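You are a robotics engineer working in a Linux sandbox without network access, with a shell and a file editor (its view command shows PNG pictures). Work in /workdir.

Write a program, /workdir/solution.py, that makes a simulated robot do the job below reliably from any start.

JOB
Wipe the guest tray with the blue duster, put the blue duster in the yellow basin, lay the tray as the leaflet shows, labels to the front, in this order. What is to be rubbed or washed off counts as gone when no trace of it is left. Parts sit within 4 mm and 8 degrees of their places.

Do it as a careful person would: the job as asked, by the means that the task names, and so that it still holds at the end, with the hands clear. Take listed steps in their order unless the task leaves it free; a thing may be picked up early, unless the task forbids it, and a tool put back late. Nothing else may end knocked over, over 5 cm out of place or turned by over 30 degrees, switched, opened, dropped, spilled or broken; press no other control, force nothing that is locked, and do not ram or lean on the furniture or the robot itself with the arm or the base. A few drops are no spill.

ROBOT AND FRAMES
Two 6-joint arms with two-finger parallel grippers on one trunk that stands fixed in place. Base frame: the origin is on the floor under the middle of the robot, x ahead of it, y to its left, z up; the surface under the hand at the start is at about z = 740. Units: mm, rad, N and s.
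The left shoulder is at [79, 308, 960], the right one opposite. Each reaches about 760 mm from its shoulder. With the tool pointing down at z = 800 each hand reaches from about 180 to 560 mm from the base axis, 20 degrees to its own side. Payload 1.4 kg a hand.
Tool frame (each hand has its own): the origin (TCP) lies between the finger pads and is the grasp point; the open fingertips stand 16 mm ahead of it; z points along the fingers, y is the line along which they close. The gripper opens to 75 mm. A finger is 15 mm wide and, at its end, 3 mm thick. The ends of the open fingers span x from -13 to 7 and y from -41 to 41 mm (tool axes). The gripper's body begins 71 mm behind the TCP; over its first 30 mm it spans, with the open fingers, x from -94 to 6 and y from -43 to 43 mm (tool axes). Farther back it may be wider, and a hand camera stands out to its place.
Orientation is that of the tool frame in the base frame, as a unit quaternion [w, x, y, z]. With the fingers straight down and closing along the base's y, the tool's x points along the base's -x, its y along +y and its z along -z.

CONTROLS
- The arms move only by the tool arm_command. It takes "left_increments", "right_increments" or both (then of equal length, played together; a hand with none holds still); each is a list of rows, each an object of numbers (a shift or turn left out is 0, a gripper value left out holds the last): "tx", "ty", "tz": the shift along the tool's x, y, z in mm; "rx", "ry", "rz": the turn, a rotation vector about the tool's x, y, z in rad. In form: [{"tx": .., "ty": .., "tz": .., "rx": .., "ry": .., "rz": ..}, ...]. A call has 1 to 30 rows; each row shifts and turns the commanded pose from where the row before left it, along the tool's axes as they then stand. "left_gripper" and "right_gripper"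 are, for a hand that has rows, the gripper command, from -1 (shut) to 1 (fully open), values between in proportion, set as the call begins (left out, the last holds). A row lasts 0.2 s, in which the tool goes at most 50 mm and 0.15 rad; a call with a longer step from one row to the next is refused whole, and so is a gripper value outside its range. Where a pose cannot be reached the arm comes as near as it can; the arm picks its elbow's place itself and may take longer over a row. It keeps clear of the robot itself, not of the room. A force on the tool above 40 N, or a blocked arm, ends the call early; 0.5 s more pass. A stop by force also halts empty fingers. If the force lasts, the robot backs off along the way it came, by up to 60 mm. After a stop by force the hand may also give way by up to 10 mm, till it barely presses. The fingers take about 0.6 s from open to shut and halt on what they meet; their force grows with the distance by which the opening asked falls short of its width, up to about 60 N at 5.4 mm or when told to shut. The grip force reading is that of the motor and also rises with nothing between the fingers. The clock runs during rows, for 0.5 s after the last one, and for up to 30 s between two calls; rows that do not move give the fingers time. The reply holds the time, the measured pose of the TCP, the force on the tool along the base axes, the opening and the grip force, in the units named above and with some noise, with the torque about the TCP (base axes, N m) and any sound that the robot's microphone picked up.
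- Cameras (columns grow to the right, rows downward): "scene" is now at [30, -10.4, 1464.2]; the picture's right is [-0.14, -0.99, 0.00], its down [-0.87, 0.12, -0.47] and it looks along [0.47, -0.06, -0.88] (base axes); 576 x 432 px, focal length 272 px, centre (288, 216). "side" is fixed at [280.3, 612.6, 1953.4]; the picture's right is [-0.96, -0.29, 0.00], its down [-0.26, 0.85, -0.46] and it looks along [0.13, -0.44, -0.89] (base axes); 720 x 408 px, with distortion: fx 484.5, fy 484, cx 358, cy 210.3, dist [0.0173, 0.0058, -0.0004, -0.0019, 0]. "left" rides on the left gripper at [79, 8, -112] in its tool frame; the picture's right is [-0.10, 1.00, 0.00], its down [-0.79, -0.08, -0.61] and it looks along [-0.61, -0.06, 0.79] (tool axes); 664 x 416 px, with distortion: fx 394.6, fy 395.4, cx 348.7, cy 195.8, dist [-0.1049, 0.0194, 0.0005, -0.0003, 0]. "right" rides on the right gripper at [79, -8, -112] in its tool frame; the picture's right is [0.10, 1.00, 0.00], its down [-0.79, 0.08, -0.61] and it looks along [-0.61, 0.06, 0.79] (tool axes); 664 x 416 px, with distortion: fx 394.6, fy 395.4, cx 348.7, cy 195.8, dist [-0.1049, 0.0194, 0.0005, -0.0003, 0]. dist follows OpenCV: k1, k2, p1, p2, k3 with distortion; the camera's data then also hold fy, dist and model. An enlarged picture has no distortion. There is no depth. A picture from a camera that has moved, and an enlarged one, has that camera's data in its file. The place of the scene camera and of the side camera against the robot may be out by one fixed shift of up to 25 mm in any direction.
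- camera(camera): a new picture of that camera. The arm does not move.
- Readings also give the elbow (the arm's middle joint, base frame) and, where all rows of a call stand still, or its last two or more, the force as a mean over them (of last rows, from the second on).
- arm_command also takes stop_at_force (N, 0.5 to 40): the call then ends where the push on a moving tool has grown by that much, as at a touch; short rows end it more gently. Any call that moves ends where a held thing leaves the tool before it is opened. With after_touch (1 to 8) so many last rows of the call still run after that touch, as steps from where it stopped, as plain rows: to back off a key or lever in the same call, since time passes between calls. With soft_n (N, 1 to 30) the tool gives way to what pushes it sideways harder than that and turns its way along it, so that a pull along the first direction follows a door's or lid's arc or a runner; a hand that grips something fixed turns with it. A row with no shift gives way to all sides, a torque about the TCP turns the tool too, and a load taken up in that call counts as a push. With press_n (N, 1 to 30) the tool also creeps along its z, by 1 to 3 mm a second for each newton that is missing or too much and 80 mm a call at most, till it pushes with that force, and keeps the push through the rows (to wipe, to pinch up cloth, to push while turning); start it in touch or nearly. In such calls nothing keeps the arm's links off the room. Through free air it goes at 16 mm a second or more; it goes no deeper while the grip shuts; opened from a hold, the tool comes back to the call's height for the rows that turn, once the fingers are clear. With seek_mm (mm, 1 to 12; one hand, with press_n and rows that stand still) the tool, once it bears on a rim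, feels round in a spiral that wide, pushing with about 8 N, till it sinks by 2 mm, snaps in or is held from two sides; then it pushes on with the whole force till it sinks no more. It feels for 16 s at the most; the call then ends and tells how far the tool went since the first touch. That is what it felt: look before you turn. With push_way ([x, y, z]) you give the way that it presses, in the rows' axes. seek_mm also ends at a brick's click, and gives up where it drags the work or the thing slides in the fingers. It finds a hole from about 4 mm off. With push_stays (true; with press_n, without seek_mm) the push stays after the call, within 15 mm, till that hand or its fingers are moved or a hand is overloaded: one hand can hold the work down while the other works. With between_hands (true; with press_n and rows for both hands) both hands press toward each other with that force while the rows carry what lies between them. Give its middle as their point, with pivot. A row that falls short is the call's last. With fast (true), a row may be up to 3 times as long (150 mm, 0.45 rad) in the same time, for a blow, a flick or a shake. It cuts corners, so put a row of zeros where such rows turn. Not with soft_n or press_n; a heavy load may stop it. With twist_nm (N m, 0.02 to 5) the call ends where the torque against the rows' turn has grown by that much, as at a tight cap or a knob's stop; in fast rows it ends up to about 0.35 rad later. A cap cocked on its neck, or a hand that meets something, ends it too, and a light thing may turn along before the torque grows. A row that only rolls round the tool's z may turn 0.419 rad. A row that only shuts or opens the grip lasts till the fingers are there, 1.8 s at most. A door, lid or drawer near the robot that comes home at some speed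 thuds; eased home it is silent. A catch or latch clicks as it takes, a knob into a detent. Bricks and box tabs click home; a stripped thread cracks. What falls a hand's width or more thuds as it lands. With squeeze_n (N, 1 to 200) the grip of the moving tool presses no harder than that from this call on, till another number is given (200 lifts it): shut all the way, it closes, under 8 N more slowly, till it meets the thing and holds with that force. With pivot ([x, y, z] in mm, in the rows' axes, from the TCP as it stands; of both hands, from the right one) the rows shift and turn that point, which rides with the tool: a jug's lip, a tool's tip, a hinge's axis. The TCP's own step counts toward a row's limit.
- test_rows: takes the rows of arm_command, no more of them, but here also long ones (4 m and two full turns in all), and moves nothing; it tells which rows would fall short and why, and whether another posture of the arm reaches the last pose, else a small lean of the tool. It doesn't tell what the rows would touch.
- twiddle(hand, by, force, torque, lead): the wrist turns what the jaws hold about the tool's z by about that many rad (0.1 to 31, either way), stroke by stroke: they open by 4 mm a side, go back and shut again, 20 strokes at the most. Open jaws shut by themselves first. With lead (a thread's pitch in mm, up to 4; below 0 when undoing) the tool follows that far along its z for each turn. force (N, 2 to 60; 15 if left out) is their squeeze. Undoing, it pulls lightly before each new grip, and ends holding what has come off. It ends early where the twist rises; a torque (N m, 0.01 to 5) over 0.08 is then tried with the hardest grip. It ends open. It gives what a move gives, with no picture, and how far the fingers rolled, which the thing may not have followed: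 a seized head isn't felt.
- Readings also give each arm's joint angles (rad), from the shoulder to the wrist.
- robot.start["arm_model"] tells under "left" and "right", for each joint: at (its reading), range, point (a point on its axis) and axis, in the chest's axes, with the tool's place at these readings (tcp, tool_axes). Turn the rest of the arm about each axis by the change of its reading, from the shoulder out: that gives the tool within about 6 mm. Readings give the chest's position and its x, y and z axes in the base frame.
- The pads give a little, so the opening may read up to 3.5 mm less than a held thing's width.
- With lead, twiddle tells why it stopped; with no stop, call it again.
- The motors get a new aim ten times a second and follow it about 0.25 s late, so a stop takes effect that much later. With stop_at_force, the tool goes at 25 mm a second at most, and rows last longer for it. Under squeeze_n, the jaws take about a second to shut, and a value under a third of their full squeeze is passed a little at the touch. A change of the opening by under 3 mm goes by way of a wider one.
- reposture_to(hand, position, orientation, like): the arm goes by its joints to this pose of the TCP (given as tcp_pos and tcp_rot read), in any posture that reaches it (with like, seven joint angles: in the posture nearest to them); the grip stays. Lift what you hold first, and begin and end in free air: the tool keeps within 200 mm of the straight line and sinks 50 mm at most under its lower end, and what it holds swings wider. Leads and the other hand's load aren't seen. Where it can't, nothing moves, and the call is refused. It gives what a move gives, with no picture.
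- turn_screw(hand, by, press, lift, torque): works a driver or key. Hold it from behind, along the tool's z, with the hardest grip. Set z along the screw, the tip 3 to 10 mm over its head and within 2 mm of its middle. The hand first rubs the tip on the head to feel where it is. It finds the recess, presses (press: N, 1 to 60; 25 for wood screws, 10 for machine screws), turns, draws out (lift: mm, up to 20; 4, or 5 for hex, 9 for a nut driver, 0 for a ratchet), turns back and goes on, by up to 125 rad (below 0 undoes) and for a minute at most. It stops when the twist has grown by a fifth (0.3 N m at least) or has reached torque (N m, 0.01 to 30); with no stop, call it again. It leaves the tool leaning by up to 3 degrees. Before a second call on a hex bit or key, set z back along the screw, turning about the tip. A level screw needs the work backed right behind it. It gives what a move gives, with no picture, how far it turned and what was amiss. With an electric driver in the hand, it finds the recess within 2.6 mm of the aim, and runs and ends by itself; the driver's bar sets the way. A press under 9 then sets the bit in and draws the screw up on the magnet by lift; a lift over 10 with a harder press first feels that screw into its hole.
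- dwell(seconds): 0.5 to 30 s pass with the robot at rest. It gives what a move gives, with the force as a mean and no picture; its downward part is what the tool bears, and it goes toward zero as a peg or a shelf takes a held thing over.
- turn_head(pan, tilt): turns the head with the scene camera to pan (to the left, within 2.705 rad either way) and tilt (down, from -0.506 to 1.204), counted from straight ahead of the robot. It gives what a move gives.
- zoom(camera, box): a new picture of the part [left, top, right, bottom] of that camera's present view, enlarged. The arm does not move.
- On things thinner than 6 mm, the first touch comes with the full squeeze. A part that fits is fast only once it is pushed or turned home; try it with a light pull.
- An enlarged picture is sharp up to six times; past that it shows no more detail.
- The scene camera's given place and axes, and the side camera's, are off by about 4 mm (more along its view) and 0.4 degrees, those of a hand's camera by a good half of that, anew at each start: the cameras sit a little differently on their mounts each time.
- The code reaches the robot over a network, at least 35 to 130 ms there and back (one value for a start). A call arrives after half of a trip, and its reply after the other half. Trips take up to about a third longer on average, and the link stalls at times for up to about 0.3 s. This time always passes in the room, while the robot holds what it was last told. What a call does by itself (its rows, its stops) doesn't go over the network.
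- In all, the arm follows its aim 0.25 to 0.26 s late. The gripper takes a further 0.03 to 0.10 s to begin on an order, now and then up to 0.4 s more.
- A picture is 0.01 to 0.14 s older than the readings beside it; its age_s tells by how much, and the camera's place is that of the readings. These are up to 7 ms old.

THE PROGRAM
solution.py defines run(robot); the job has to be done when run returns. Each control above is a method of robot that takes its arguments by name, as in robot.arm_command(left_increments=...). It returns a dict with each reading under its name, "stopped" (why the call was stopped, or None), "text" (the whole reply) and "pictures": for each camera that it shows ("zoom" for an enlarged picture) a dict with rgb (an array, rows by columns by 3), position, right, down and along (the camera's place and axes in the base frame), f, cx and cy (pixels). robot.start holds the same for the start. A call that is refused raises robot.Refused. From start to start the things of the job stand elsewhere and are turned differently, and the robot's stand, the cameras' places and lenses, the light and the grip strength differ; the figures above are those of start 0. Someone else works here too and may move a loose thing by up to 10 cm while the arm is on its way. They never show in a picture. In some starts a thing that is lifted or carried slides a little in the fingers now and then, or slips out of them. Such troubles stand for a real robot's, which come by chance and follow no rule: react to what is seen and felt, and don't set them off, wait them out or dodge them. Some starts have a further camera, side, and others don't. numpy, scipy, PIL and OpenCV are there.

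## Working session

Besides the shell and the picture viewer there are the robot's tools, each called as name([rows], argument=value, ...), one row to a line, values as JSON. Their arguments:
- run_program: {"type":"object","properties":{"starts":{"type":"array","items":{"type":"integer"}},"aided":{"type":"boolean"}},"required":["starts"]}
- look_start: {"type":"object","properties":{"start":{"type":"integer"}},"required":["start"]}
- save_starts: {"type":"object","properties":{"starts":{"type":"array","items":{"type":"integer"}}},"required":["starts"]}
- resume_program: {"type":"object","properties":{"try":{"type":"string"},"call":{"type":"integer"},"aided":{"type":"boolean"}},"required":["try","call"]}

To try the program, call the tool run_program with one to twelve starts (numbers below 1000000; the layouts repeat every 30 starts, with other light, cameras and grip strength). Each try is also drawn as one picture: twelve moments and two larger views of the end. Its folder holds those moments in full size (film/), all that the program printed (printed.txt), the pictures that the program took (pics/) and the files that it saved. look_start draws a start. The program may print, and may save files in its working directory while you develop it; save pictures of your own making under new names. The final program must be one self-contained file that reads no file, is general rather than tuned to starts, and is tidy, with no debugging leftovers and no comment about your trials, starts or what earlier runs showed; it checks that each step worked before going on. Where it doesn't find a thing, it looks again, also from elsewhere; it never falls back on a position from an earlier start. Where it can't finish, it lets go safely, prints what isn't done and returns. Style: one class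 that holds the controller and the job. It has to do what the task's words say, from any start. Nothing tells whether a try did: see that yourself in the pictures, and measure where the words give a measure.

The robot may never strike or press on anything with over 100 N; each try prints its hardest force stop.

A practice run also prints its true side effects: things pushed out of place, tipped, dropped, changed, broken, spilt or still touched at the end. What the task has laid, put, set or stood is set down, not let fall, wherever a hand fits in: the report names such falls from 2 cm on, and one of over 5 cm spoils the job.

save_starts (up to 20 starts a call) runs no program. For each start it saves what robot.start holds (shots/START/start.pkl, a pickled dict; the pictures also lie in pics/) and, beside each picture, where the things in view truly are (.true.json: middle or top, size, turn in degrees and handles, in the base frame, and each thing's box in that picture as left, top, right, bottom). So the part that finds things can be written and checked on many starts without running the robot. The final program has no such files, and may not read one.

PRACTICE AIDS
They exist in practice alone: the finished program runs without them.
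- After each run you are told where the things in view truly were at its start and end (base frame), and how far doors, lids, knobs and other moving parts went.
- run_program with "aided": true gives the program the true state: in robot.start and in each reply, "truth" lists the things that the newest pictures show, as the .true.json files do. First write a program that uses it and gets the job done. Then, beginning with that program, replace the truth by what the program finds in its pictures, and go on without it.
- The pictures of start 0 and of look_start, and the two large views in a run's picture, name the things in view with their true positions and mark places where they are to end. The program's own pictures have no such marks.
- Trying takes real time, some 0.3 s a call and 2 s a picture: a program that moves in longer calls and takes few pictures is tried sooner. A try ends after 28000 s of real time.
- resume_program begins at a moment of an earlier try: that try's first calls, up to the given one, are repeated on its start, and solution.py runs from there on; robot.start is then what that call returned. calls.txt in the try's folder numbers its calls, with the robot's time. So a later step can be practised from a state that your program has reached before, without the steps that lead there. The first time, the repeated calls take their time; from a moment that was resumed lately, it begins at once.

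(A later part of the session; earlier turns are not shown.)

View /workdir/tmp/a.png

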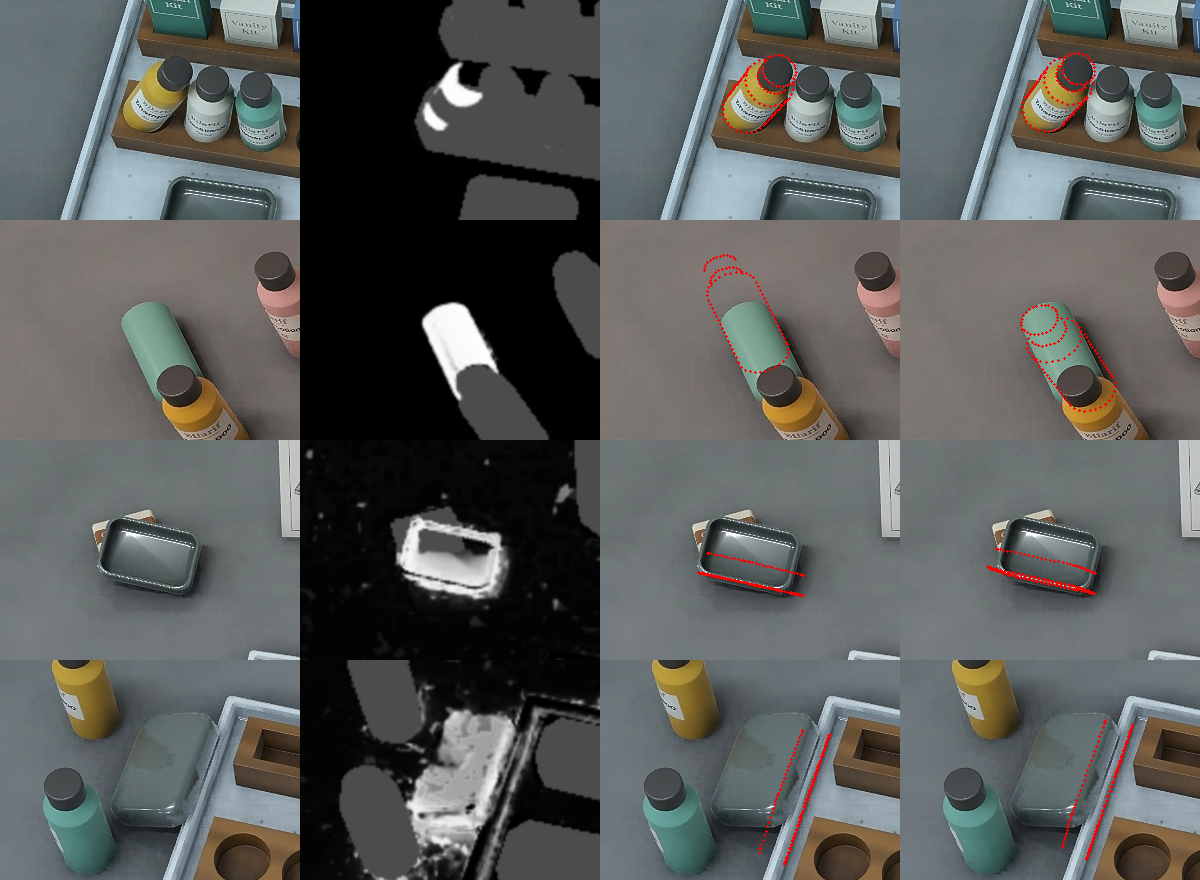

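```bash
cd /workdir && ls && wc -l dev/*.py && cat build.sh && ls tmp | head -150
```

```text
build.sh
dev
pics
py
runs
shots
solution.py
start0
tmp
   189 dev/arm.py
    73 dev/cloth.py
   397 dev/ctl.py
    51 dev/ctl_job.py
   385 dev/ctl_lay.py
   103 dev/ctl_wipe.py
    24 dev/data.py
   226 dev/debug.py
   366 dev/detect.py
   108 dev/geom.py
    41 dev/kin.py
   169 dev/labels.py
     6 dev/load.py
   221 dev/parts.py
   471 dev/plan.py
   108 dev/shapes.py
   103 dev/track.py
    24 dev/views.py
   236 dev/vision.py
    21 dev/viz.py
  3322 total
#!/bin/bash
# usage: build.sh [extra files...]  -> solution.py
cd /workdir/dev; F=""
for f in geom shapes parts vision detect labels cloth arm track plan ctl ctl_wipe ctl_lay ctl_job; do [ -f $f.py ] && F="$F $f.py"; done
cat $F > ../solution.py; cd ..; for f in "$@"; do cat $f >> solution.py; done; python3 -m py_compile solution.py && wc -l solution.py; rm -rf __pycache__
a.png
an.py
at.py
b.png
both.sh
bundle.py
byaw.py
c1.py
cams.pkl
closeups.pkl
cov.py
crop.py
cv.py
cv2t.py
d0.txt
d1.txt
det.py
dev019
dev020
dev021
dev024
dev025
dev027
dist.py
drop.py
drops.py
dropset.pkl
e1.py
e2.py
e25.py
e26.py
e3.py
e30.py
e31.py
e32.py
e33.py
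e4.py
e5.py
e6.py
e7.py
e8.py
e9.py
e_a.py
e_a2.py
e_a3.py
e_a4.py
e_b.py
e_b2.py
e_b3.py
e_b4.py
e_b5.py
e_d.py
ed.py
endpics.py
ends.py
err.pkl
err.py
err2.py
err2_0.pkl
err2_1.pkl
err2_10.pkl
err2_12.pkl
err2_2.pkl
err2_3.pkl
err2_4.pkl
err2_5.pkl
err2_6.pkl
err2_7.pkl
err2_8.pkl
err2_9.pkl
errfit.py
errfit2.py
errfit3.py
et.py
far.py
fnd.py
fr.py
fset.py
g.py
g39.py
g40.py
g41.py
g42.py
held.py
hol.py
j1.py
jumps.py
kf.py
kinfit.py
lab0.py
lab1.py
lab10.py
lab11.py
lab2.py
lab3.py
lab4.py
lab5.py
lab5_0.pkl
lab5_1.pkl
lab5_10.pkl
lab5_12.pkl
lab5_2.pkl
lab5_3.pkl
lab5_4.pkl
lab5_5.pkl
lab5_6.pkl
lab5_7.pkl
lab5_8.pkl
lab5_9.pkl
lab6.py
lab7.py
lab7_9310.pkl
lab7_9311.pkl
lab8.py
lab9.py
lagq.py
lagt.py
lastscene.py
leaf.py
leaf2.py
lying.py
m1.txt
m2.txt
mkset.py
mock.py
mont.py
nowipe.py
ov.py
p86.py
pa.py
pb.pkl
pb.py
pb2.py
pb3.py
plan.py
pm.py
probe.py
prof.py
r0.pkl
r1.pkl
raketest.py
reach.py
rect.py
reg.py
ringt.py
rk.py
sh.py
show.py
sim.py
slid.py
```

```bash
cd /workdir && cat dev/ctl.py dev/ctl_job.py
```

```text
# ---------------------------------------------------------------- the controller

ROW_KEYS = ("tx", "ty", "tz", "rx", "ry", "rz")
TRAY_DOUBT = 0.3


def tolerances(sideways, height, lean, turn):
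    """Weights under which a miss by one of these amounts counts as one."""
    return np.diag(1 / np.array([sideways, sideways, height, lean, lean, turn]))


class GuestTray:
    """Controls the two arms and the cameras, and does the job with them."""

    def __init__(self, robot):
        self.robot = robot
        self.arms = [make_arm(name, robot.start) for name in SIDES]
        self.things = make_things()
        self.tray, self.leaflet, self.basin, self.duster = (self.things[row[0]] for row in FIXTURES)
        self.parts = [self.things[row[0]] for row in LAYOUT]
        self.head = self.region = self.wiped = None
        self.disturbed = False

    def standing(self, *without):
        """The things whose places are known and that no hand holds."""
        without = [id(thing) for thing in (*without, *(arm.held for arm in self.arms))]
        return [thing for thing in self.things.values() if thing.T is not None and id(thing) not in without]

    def obstacles(self, *without):
        return self.standing(*without) + [PLATE]

    # ------------------------------------------------------------ moving

    def note(self, reply):
        for arm in self.arms:
            note_joints(arm, read_joints(reply, arm.name))
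            arm.gap = reply[arm.name + "_finger_gap"]
        return reply

    def send(self, arm, poses, opening=None, **options):
        """Commands a run of poses, one row each, and tells whether the arm was let finish it."""
        rows = []
        for T in poses:
            for step in tool_line(arm.command, T, 48.0, 0.145):
                rows.append(dict(zip(ROW_KEYS, row_between(arm.command, step).tolist())))
                arm.command = step
        if opening is not None:
            arm.opening = float(np.clip(opening, 0, FULL_OPENING))
            options[arm.name + "_gripper"] = 2 * arm.opening / FULL_OPENING - 1
        for first in range(0, len(rows), 30):
            options[arm.name + "_increments"] = rows[first:first + 30]
            reply = self.note(self.robot.arm_command(**options))
            if reply["stopped"] or "out of reach" in reply["text"]:
                break
        else:
            if np.linalg.norm(arm.command[:3, 3] - tool_pose(arm.side, arm.q)[:3, 3]) < 35:
                return True
        arm.command, arm.in_step = tool_pose(arm.side, arm.q + arm.sag), False
        return False

    def get_in_step(self, arm):
        """Makes the commanded pose known again, and bends the elbow if it has come too straight."""
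        q = arm.q + SAG + max(JOINT_LOW[2] - arm.q[2], 0) * np.array([0, -0.9, 1.5, -0.6, 0, 0])
        T = tool_pose(arm.side, q)
        x, y, z, w = Rotation.from_matrix(T[:3, :3]).as_quat().tolist()
        try:
            self.note(self.robot.reposture_to(hand=arm.name, position=T[:3, 3].tolist(), orientation=[w, x, y, z],
                                              like=robot_joints(arm.side, q).tolist()))
            arm.command, arm.in_step, arm.sag = T, True, SAG.copy()
        except self.robot.Refused:
            arm.command = tool_pose(arm.side, arm.q + SAG)

    def follow(self, arm, legs, speed=180.0, free=True, **options):
        """Moves along paths of readings, one after another. In free air it has to arrive, and learns the sag."""
        steps = [arm.q[None]]
        for leg in legs:
            if len(leg) and np.abs(leg - steps[-1][-1]).max() > 0.0015:
                steps.append(paced(arm.side, np.vstack([steps[-1][-1], leg]), speed))
        aims, way = aims_for(arm, np.vstack(steps[1:] or steps))
        finished = self.send(arm, tool_pose(arm.side, aims), **options)
        goal, reached = true_tool(arm, np.array([steps[-1][-1], arm.q]))
        if free and np.linalg.norm((goal - reached)[:3, 3]) > 13:
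            if not slackened(arm):
                arm.balked.append(goal)
            return False
        if finished and free and arm.in_step:
            arm.sag += 0.25 * np.abs(way) * np.clip(aims[-1] - way * FRICTION - arm.sag - arm.q, -0.012, 0.012)
        return finished

    def line(self, arm, T, speed=90.0, **options):
        """Moves the tool straight towards a pose, as far as the arm reaches."""
        return self.follow(arm, [reachable_part(arm, tool_line(true_tool(arm), T, 8.0, 0.05))], speed, **options)

    def lower(self, arm, T, speed=90.0, **options):
        """Moves the tool to above a pose, at about its present height, and then straight down to it."""
        q = readings_for(arm, T, JOINT_LOW[2] - 0.03)
        return self.follow(arm, [ascent(arm, q, underside(arm, arm.q) - 12)[::-1]], speed, **options)

    def rise(self, arm, level=CLEAR_HEIGHT):
        """Lifts the hand and its load straight up, above a level."""
        if underside(arm, arm.q) < level - 3:
            self.follow(arm, [ascent(arm, arm.q, level)], 110.0, free=False)
        if not arm.in_step:
            self.get_in_step(arm)

    def travel(self, arm, goal, **options):
        """Takes the arm, over all things, to these readings; the other arm makes way first."""
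        if goal is None or not np.isfinite(goal).all():
            return False
        for other in self.arms:
            if other is not arm:
                self.park(other)
        if not arm.in_step:
            self.rise(arm)
        out = self.parking_way(arm)[::-1] if arm.parked else arm.q[None]
        arm.parked = False
        up, over, down = route(arm, out[-1], goal, self.obstacles())
        legs = [np.vstack([out, up]), over, down]
        return self.follow(arm, [np.vstack(legs[:2]), down] if len(out) > 1 else legs, **options)

    @staticmethod
    def parking_way(arm):
        """Out of the head's view, with the arm drawn in while it passes the side."""
        return np.array([TUCKED - [0.6, 0, 0, 0, 0, 0], TUCKED, PARKED]) * [arm.side, 1, 1, 1, 1, 1]

    def park(self, arm):
        """Takes an empty hand aside. What the other arm does may change the command that it holds there."""
        for _ in range(3):
            if not arm.parked and not arm.held:
                if not arm.in_step:
                    self.rise(arm)
                way = self.parking_way(arm)
                up, over, down = route(arm, arm.q, way[0], self.obstacles())
                arm.parked = self.follow(arm, [up, np.vstack([over, down, way])], 210.0)
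                arm.in_step = False

    def settle(self, arm, goal, point, weights, tries=4):
        """Moves the fewest joints till the weighted miss, at a point of the tool, is below one."""
        for attempt in range(tries):
            tool = true_tool(arm)
            at = apply(tool, point)
            miss = weights @ np.r_[apply(goal, point) - at, between(tool, goal)[3:]]
            if np.linalg.norm(miss) < 1:
                return attempt
            step = least_joints(weights @ joint_rates(arm.side, arm.q, at), miss)
            step *= 0.12 / max(np.abs(step).max(), 0.12)
            if not self.follow(arm, [np.clip(arm.q + step, JOINT_LOW, JOINT_HIGH)[None]], 60.0):
                break
        return tries

    def set_fingers(self, arm, opening, **options):
        self.send(arm, [arm.command] * 2, opening, **options)

    # ------------------------------------------------------------ seeing

    def overview(self, points=None):
        """An enlarged picture from the head, put together from tiles, of these points or the table."""
        size, tile = np.array(self.head.rgb.shape[1::-1]), np.array([144, 108])
        low, high = np.array([0, 45]), np.array([size[0], 369])
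        if points is not None:
            pixels = np.clip(project(self.head, points)[0], 0, size)
            low, high = pixels.min(0), pixels.max(0)
        counts = np.maximum(np.ceil((high - low) / tile), 1).astype(int)
        corner = np.clip((low + high - counts * tile) // 2, 0, size - counts * tile).astype(int)
        boxes = [[np.r_[corner + tile * (i, j), corner + tile * (i + 1, j + 1)].tolist() for i in range(counts[0])]
                 for j in range(counts[1])]
        tiles = [[self.robot.zoom(camera="scene", box=each)["pictures"]["zoom"] for each in row] for row in boxes]
        rgb = np.vstack([np.hstack([picture["rgb"] for picture in row]) for row in tiles])
        return make_view({**tiles[0][0], "rgb": rgb}, self.head.T)

    def look(self, arm, sought=None):
        """A picture from the hand. It is placed by the things in it, and corrects their poses in turn.

        Its clarity tells, by name, how well each thing in view showed. If one is plainly not there,
        the table counts as disturbed until the next survey.
        """
        rows, columns = self.robot.start["pictures"][arm.name]["rgb"].shape[:2]
        view = make_view(self.robot.zoom(camera=arm.name, box=[0, 0, columns, rows])["pictures"]["zoom"], None)
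        view.blinds.append(Record(T=true_tool(arm), shape=hand_shape(arm.gap)))
        view.screens, view.clarity = self.standing() + view.blinds, {}
        if arm.held is not None:
            view.screens.append(Record(T=true_tool(arm) @ arm.grip, shape=arm.held.shape))
        landmarks = self.standing(self.duster, self.leaflet)
        view.agreement = locate_camera(arm, view, landmarks)
        for thing, own in zip(landmarks, view.agreement.each):
            outlook = view.T[:3, 3] - middle_of(thing)
            if own.count > 20 and (thing is sought or outlook[2] > 0.3 * np.linalg.norm(outlook)):
                view.clarity[thing.name] = self.update(view, thing, own, thing is sought)
                if view.clarity[thing.name] < 0.25 and own.count > 45 and arm.calibrated and thing.alarms < 2:
                    thing.alarms += 1
                    self.disturbed = True
        return view

    def update(self, view, thing, own, sought):
        """Takes over a thing's own fit, or a wider one if that is better; tells how clearly the thing showed."""
        shape, placed = thing.shape, view.agreement.placed
        clear = own.support > 0.55 * shape.crisp
        if thing is not self.tray and clear and placed:
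            self.correct(thing, own.T @ inv(thing.T), max(own.doubt, 0.6))
        plain = own.count > 45 and not any(arm.held for arm in self.arms)
        weak = not clear and (sought or plain) or sought and own.support < 0.85 and shape.radius > 90
        if thing is not self.tray and weak and (placed or view.agreement.count < 2 * own.count):
            wider = refit(view, thing, view.screens, 7.0)
            if (wider.count > 0.7 * own.count and wider.support > 0.75 * shape.crisp
                    and outweighs(wider, own, shape, 0.03)):
                self.correct(thing, wider.motion, 2.5)
                own = wider
        if sought and placed and thing.lost_at and thing.holder:
            free = fit_free(view, thing, view.screens, 6.0)
            if free.support > 0.65 * shape.crisp and outweighs(free, own, shape, 0 if leans(thing.T) else 0.12):
                self.correct(thing, free.motion, 2.5)
                own = free
            if own.support > 0.55 * shape.crisp and other_way_up(view, thing, view.screens):
                thing.T = thing.T @ overturned(shape)
        return own.support / shape.crisp

    def calibrate(self, arm):
        """Looks at the tray with the wrist turned in several ways, to learn the arm's errors."""
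        places = apply(self.tray.T, [[x, y, 0] for x in (-130, 0, 130) for y in (-80, 0, 80)])
        place = min(places, key=lambda place: abs(radius_from(arm, place) - 340) - place[0] / 4)
        for _ in range(0 if arm.calibrated else 2):
            good = 0
            for tilt, spin in ((0.0, 1.2), (0.45, 0.0), (0.0, -1.2)):
                swing = np.arctan2(place[1] - 300 * arm.side, place[0] - 60)
                tool = pose(rz(swing) @ ry(np.pi - tilt) @ rz(spin), place)
                self.travel(arm, viewpoint(arm, place, self.obstacles(), tool))
                good += self.look(arm).agreement.support > 0.48
            if good == 3:
                break
            self.survey()
        arm.calibrated = True

    def riders(self, thing):
        """The parts that sit in their places in a thing."""
        return [part for part in self.parts if part.holder is thing and part.T is not None and thing.T is not None
                and not any(part is arm.held for arm in self.arms)
                and np.linalg.norm(part.T[:3, 3] - home_pose(part)[:3, 3]) < 15]

    def correct(self, thing, motion, doubt):
        """Moves what is known of a thing's pose, and that of all that sits in it."""
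        for rider in self.riders(thing):
            self.correct(rider, motion, max(rider.doubt, doubt))
        thing.T, thing.doubt = squared(motion @ thing.T), TRAY_DOUBT if thing is self.tray else doubt

    def unsettle(self, thing, doubt=2.0):
        """Notes that a thing, and all that sits in it, may have been moved a little."""
        if thing is not self.tray and thing.T is not None:
            self.correct(thing, np.eye(4), max(thing.doubt, doubt))

    def read(self, view, thing, screens):
        read_label(view, thing, screens, thing.shape is BOTTLE and self.in_place(thing, 4.0) and label_known(thing))

    def sight(self, arm, thing, doubt=3.0):
        """Looks at a standing thing from the hand; if it is in view but does not show, forgets its pose."""
        self.unsettle(thing, doubt)
        view = self.look(arm, thing)
        clarity = duster_share(view, thing) if thing is self.duster else view.clarity.get(thing.name)
        if clarity is not None and clarity < 0.5:
            thing.missed_at.append(middle_of(thing))
            forget(thing)
        elif clarity is not None:
            self.read(view, thing, view.screens)
        return thing.T is not None

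    def visit(self, thing, **options):
        """Takes the nearer hand to where it sees a thing, and looks at it."""
        arm = nearest(self.arms, middle_of(thing))
        self.calibrate(arm)
        return (thing.T is not None and self.travel(arm, viewpoint(arm, middle_of(thing), self.obstacles(), **options))
                and self.sight(arm, thing))

    def first_survey(self):
        """Turns the head to the table, corrects its camera by the tray, and finds everything."""
        for arm in self.arms:
            self.park(arm)
        for pan in (0.1 + 0.4 * self.robot.start["head pan, tilt"][0], 0.0, 0.35, -0.3):
            self.robot.turn_head(pan=pan, tilt=1.05)
            picture = self.robot.camera(camera="scene")["pictures"]["scene"]
            self.head = make_view(picture, given_pose(picture))
            view = self.overview()
            find_tray(view, colour_maps(view), self.tray)
            if self.tray.T is not None:
                self.head.T, self.tray.doubt = view.T, TRAY_DOUBT
                find_leaflet(view, self.leaflet)
                self.survey(view)
                outlines = [apply(thing.T, thing.shape.skin[:, :3]) for thing in self.standing(self.leaflet)]
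                self.region = ConvexHull(np.vstack(outlines)[:, :2]).equations
                self.search()
                return True
        return False

    def survey(self, view=None):
        """Checks from the head that everything is where it is thought to be, and finds what is not."""
        if view is None:
            for arm in self.arms:
                self.park(arm)
            view = self.overview()
        for arm in (arm for arm in self.arms if arm.held):
            view.blinds += [Record(T=np.eye(4), shape=arm_shape(arm.side, true_joints(arm))),
                            Record(T=true_tool(arm), shape=hand_shape(arm.gap)),
                            Record(T=true_tool(arm) @ arm.grip, shape=arm.held.shape)]
        self.disturbed = False
        for thing in self.standing(self.duster):
            self.check(view, thing)
        for part in self.missing(self.parts):
            if part.tries and part.holder.T is not None:
                self.confirm(view, part, home_pose(part))
        self.find_missing(view, SEARCH_AREA)
        for part in self.parts:
            if part.tries and part.T is not None and upright(part.T) and self.missing([part.holder]):
                below = flat(*part.T[:2, 3], support_level(middle_of(part), self.standing()), heading(part.T))
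                if self.confirm(view, part.holder, below @ inv(flat(*part.spot, 0))):
                    part.T = shifted(below, part.holder.shape.floor * UP)
        if not any(arm.held is self.duster for arm in self.arms):
            self.duster.T = find_duster(view, self.standing())
        return view

    def confirm(self, view, thing, T):
        """Gives a missing thing the pose at which it is suspected, if the picture bears that out."""
        result = fit_level(view, Record(shape=thing.shape, T=T), self.standing() + view.blinds, 2.0)
        if result.count > 25 and result.support > 0.75 * thing.shape.crisp:
            thing.T, thing.doubt = result.motion @ T, 2.5
        return thing.T is not None

    def check(self, view, thing):
        """Compares a thing's pose with the head's picture, which is less exact than one from a hand."""
        screens = self.standing() + view.blinds
        result = refit(view, thing, screens, 0.7 if thing is self.tray else 2.5)
        if result.count < 25:
            return
        if result.support > (0.85 if thing is self.tray else 0.55) * thing.shape.crisp:
            self.read(Record(**{**vars(view), "T": inv(result.motion) @ view.T}), thing, screens)
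            change = between(thing.T, result.motion @ thing.T)
            moved = np.linalg.norm(change[:3]) + abs(change[5]) * thing.shape.radius / 2
            if moved > (1.2 if thing is self.tray else 4.0):
                self.correct(thing, result.motion, 2.5)
            elif moved > 2.0:
                self.unsettle(thing)
        elif thing is self.tray:
            self.follow_tray(view, result)
        elif thing.shape is LEAFLET:
            find_leaflet(view, thing)
        else:
            forget(thing)

    def follow_tray(self, view, unmoved):
        """Finds the tray anew, and takes that over if it shows better there than in the fit where it was."""
        trial = Record(shape=TRAY, T=None)
        find_tray(Record(**vars(view)), colour_maps(view), trial)
        result = trial.T is not None and fit_level(view, trial, self.standing(self.tray) + view.blinds, 1.5)
        if result and outweighs(result, unmoved, TRAY, 0.08):
            T = result.motion @ trial.T
            turn = wrap(heading(T) - heading(self.tray.T), np.pi)
            self.correct(self.tray, flat(*T[:3, 3], heading(self.tray.T) + turn) @ inv(self.tray.T), 2.5)

    def missing(self, things):
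        return [thing for thing in things if thing.T is None and not any(thing is arm.held for arm in self.arms)]

    def find_missing(self, view, area):
        maps = self.missing([self.basin] + self.parts) and colour_maps(view, self.standing() + view.blinds)
        for sought in (self.missing([self.basin]), self.missing(self.parts)):
            find(view, maps, sought, self.standing() if self.duster_in_basin() else self.standing(self.duster), area)
            for thing in (thing for thing in sought if thing.T is not None):
                read_label(view, thing, self.standing() + view.blinds)

    def search(self):
        """Looks from the hands for what the head has not found: where it was, in the shadows, elsewhere."""
        sought = [thing for thing in self.missing([self.basin] + self.parts) if thing.searches < 3]
        for thing in sought:
            thing.searches += 1
            if thing.last is not None:
                thing.T = thing.last
                self.visit(thing, outlooks=(250 * UP,))
        places = places_within(self.region, 110, 25) + 8 * UP
        places = places[(clearance(places[:, None], 0.0, self.obstacles()) > 5)
                        & (np.minimum(*(radius_from(arm, places) for arm in self.arms)) < 760)]
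        hidden_by_parts, hidden_by_leaflet = (
            ~unobstructed(self.head.T[:3, 3], places, np.zeros(len(places)), screens)
            for screens in (self.standing(self.leaflet), self.standing(*self.parts)))
        unseen = 0.03 + hidden_by_parts + 0.1 * hidden_by_leaflet
        for place in (place for thing in self.missing(sought) for place in thing.lost_at):
            unseen *= 1 + 20 * np.exp(-((places - place)[:, :2] ** 2).sum(1) / 80 ** 2)
        near = np.linalg.norm(places[:, None] - places, axis=-1) < 150
        for _ in range(12):
            if not self.missing(sought):
                break
            k = np.argmax(near @ unseen)
            arm = nearest(self.arms, places[k])
            self.calibrate(arm)
            if self.travel(arm, viewpoint(arm, places[k], self.obstacles())):
                view = self.look(arm)
                self.find_missing(view, places[k, :2, None] + [-220, 220])
                unseen[near[k] & in_frame(view, project(view, places)[0], 30)
                       & unobstructed(view.T[:3, 3], places, np.zeros(len(places)), view.screens)] = 0
            unseen[near[k]] *= 0.3

    # ------------------------------------------------------------ the job

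    def work(self):
        """Does those steps of the job, in their order, that have not been done yet."""
        if (self.region is not None or self.first_survey()) and self.basin.T is not None:
            if self.wiped is None:
                self.wiped = self.wipe()
            if self.duster_in_basin() or self.stow_duster():
                self.lay_tray()

    def clear_hands(self):
        """Sets down what the hands hold, and takes them aside."""
        for arm in self.arms:
            if self.still_holds(arm):
                self.give_back(arm)
        for arm in self.arms:
            self.park(arm)

    def attempt(self, step):
        """Tells whether a step ran to its end. After one that broke off, arms and table are checked anew."""
        try:
            step()
        except Exception as trouble:
            print(f"The step '{step.__name__}' broke off: {trouble!r}")
            for arm in self.arms:
                arm.command, arm.in_step = tool_pose(arm.side, arm.q + arm.sag), False
            self.disturbed = True
            return False
        return True

    def left_undone(self):
        if self.tray.T is None:
            return ["everything, as the tray was not found"]
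        steps = [("wiping the tray", self.wiped), ("putting the duster in the basin", self.duster_in_basin())]
        steps += [(f"laying the {part.name}", self.in_place(part, 3.0 if self.covered(part) else 1.6))
                  for part in self.parts]
        return [step for step, done in steps if not done]

    def run(self):
        for _ in range(4):
            ended = self.attempt(self.work)
            self.attempt(self.clear_hands)
            if ended:
                break
        undone = self.left_undone()
        print("Not done: " + ", ".join(undone) if undone else "Done: tray wiped, duster in the basin, tray laid.")


def run(robot):
    GuestTray(robot).run()
```

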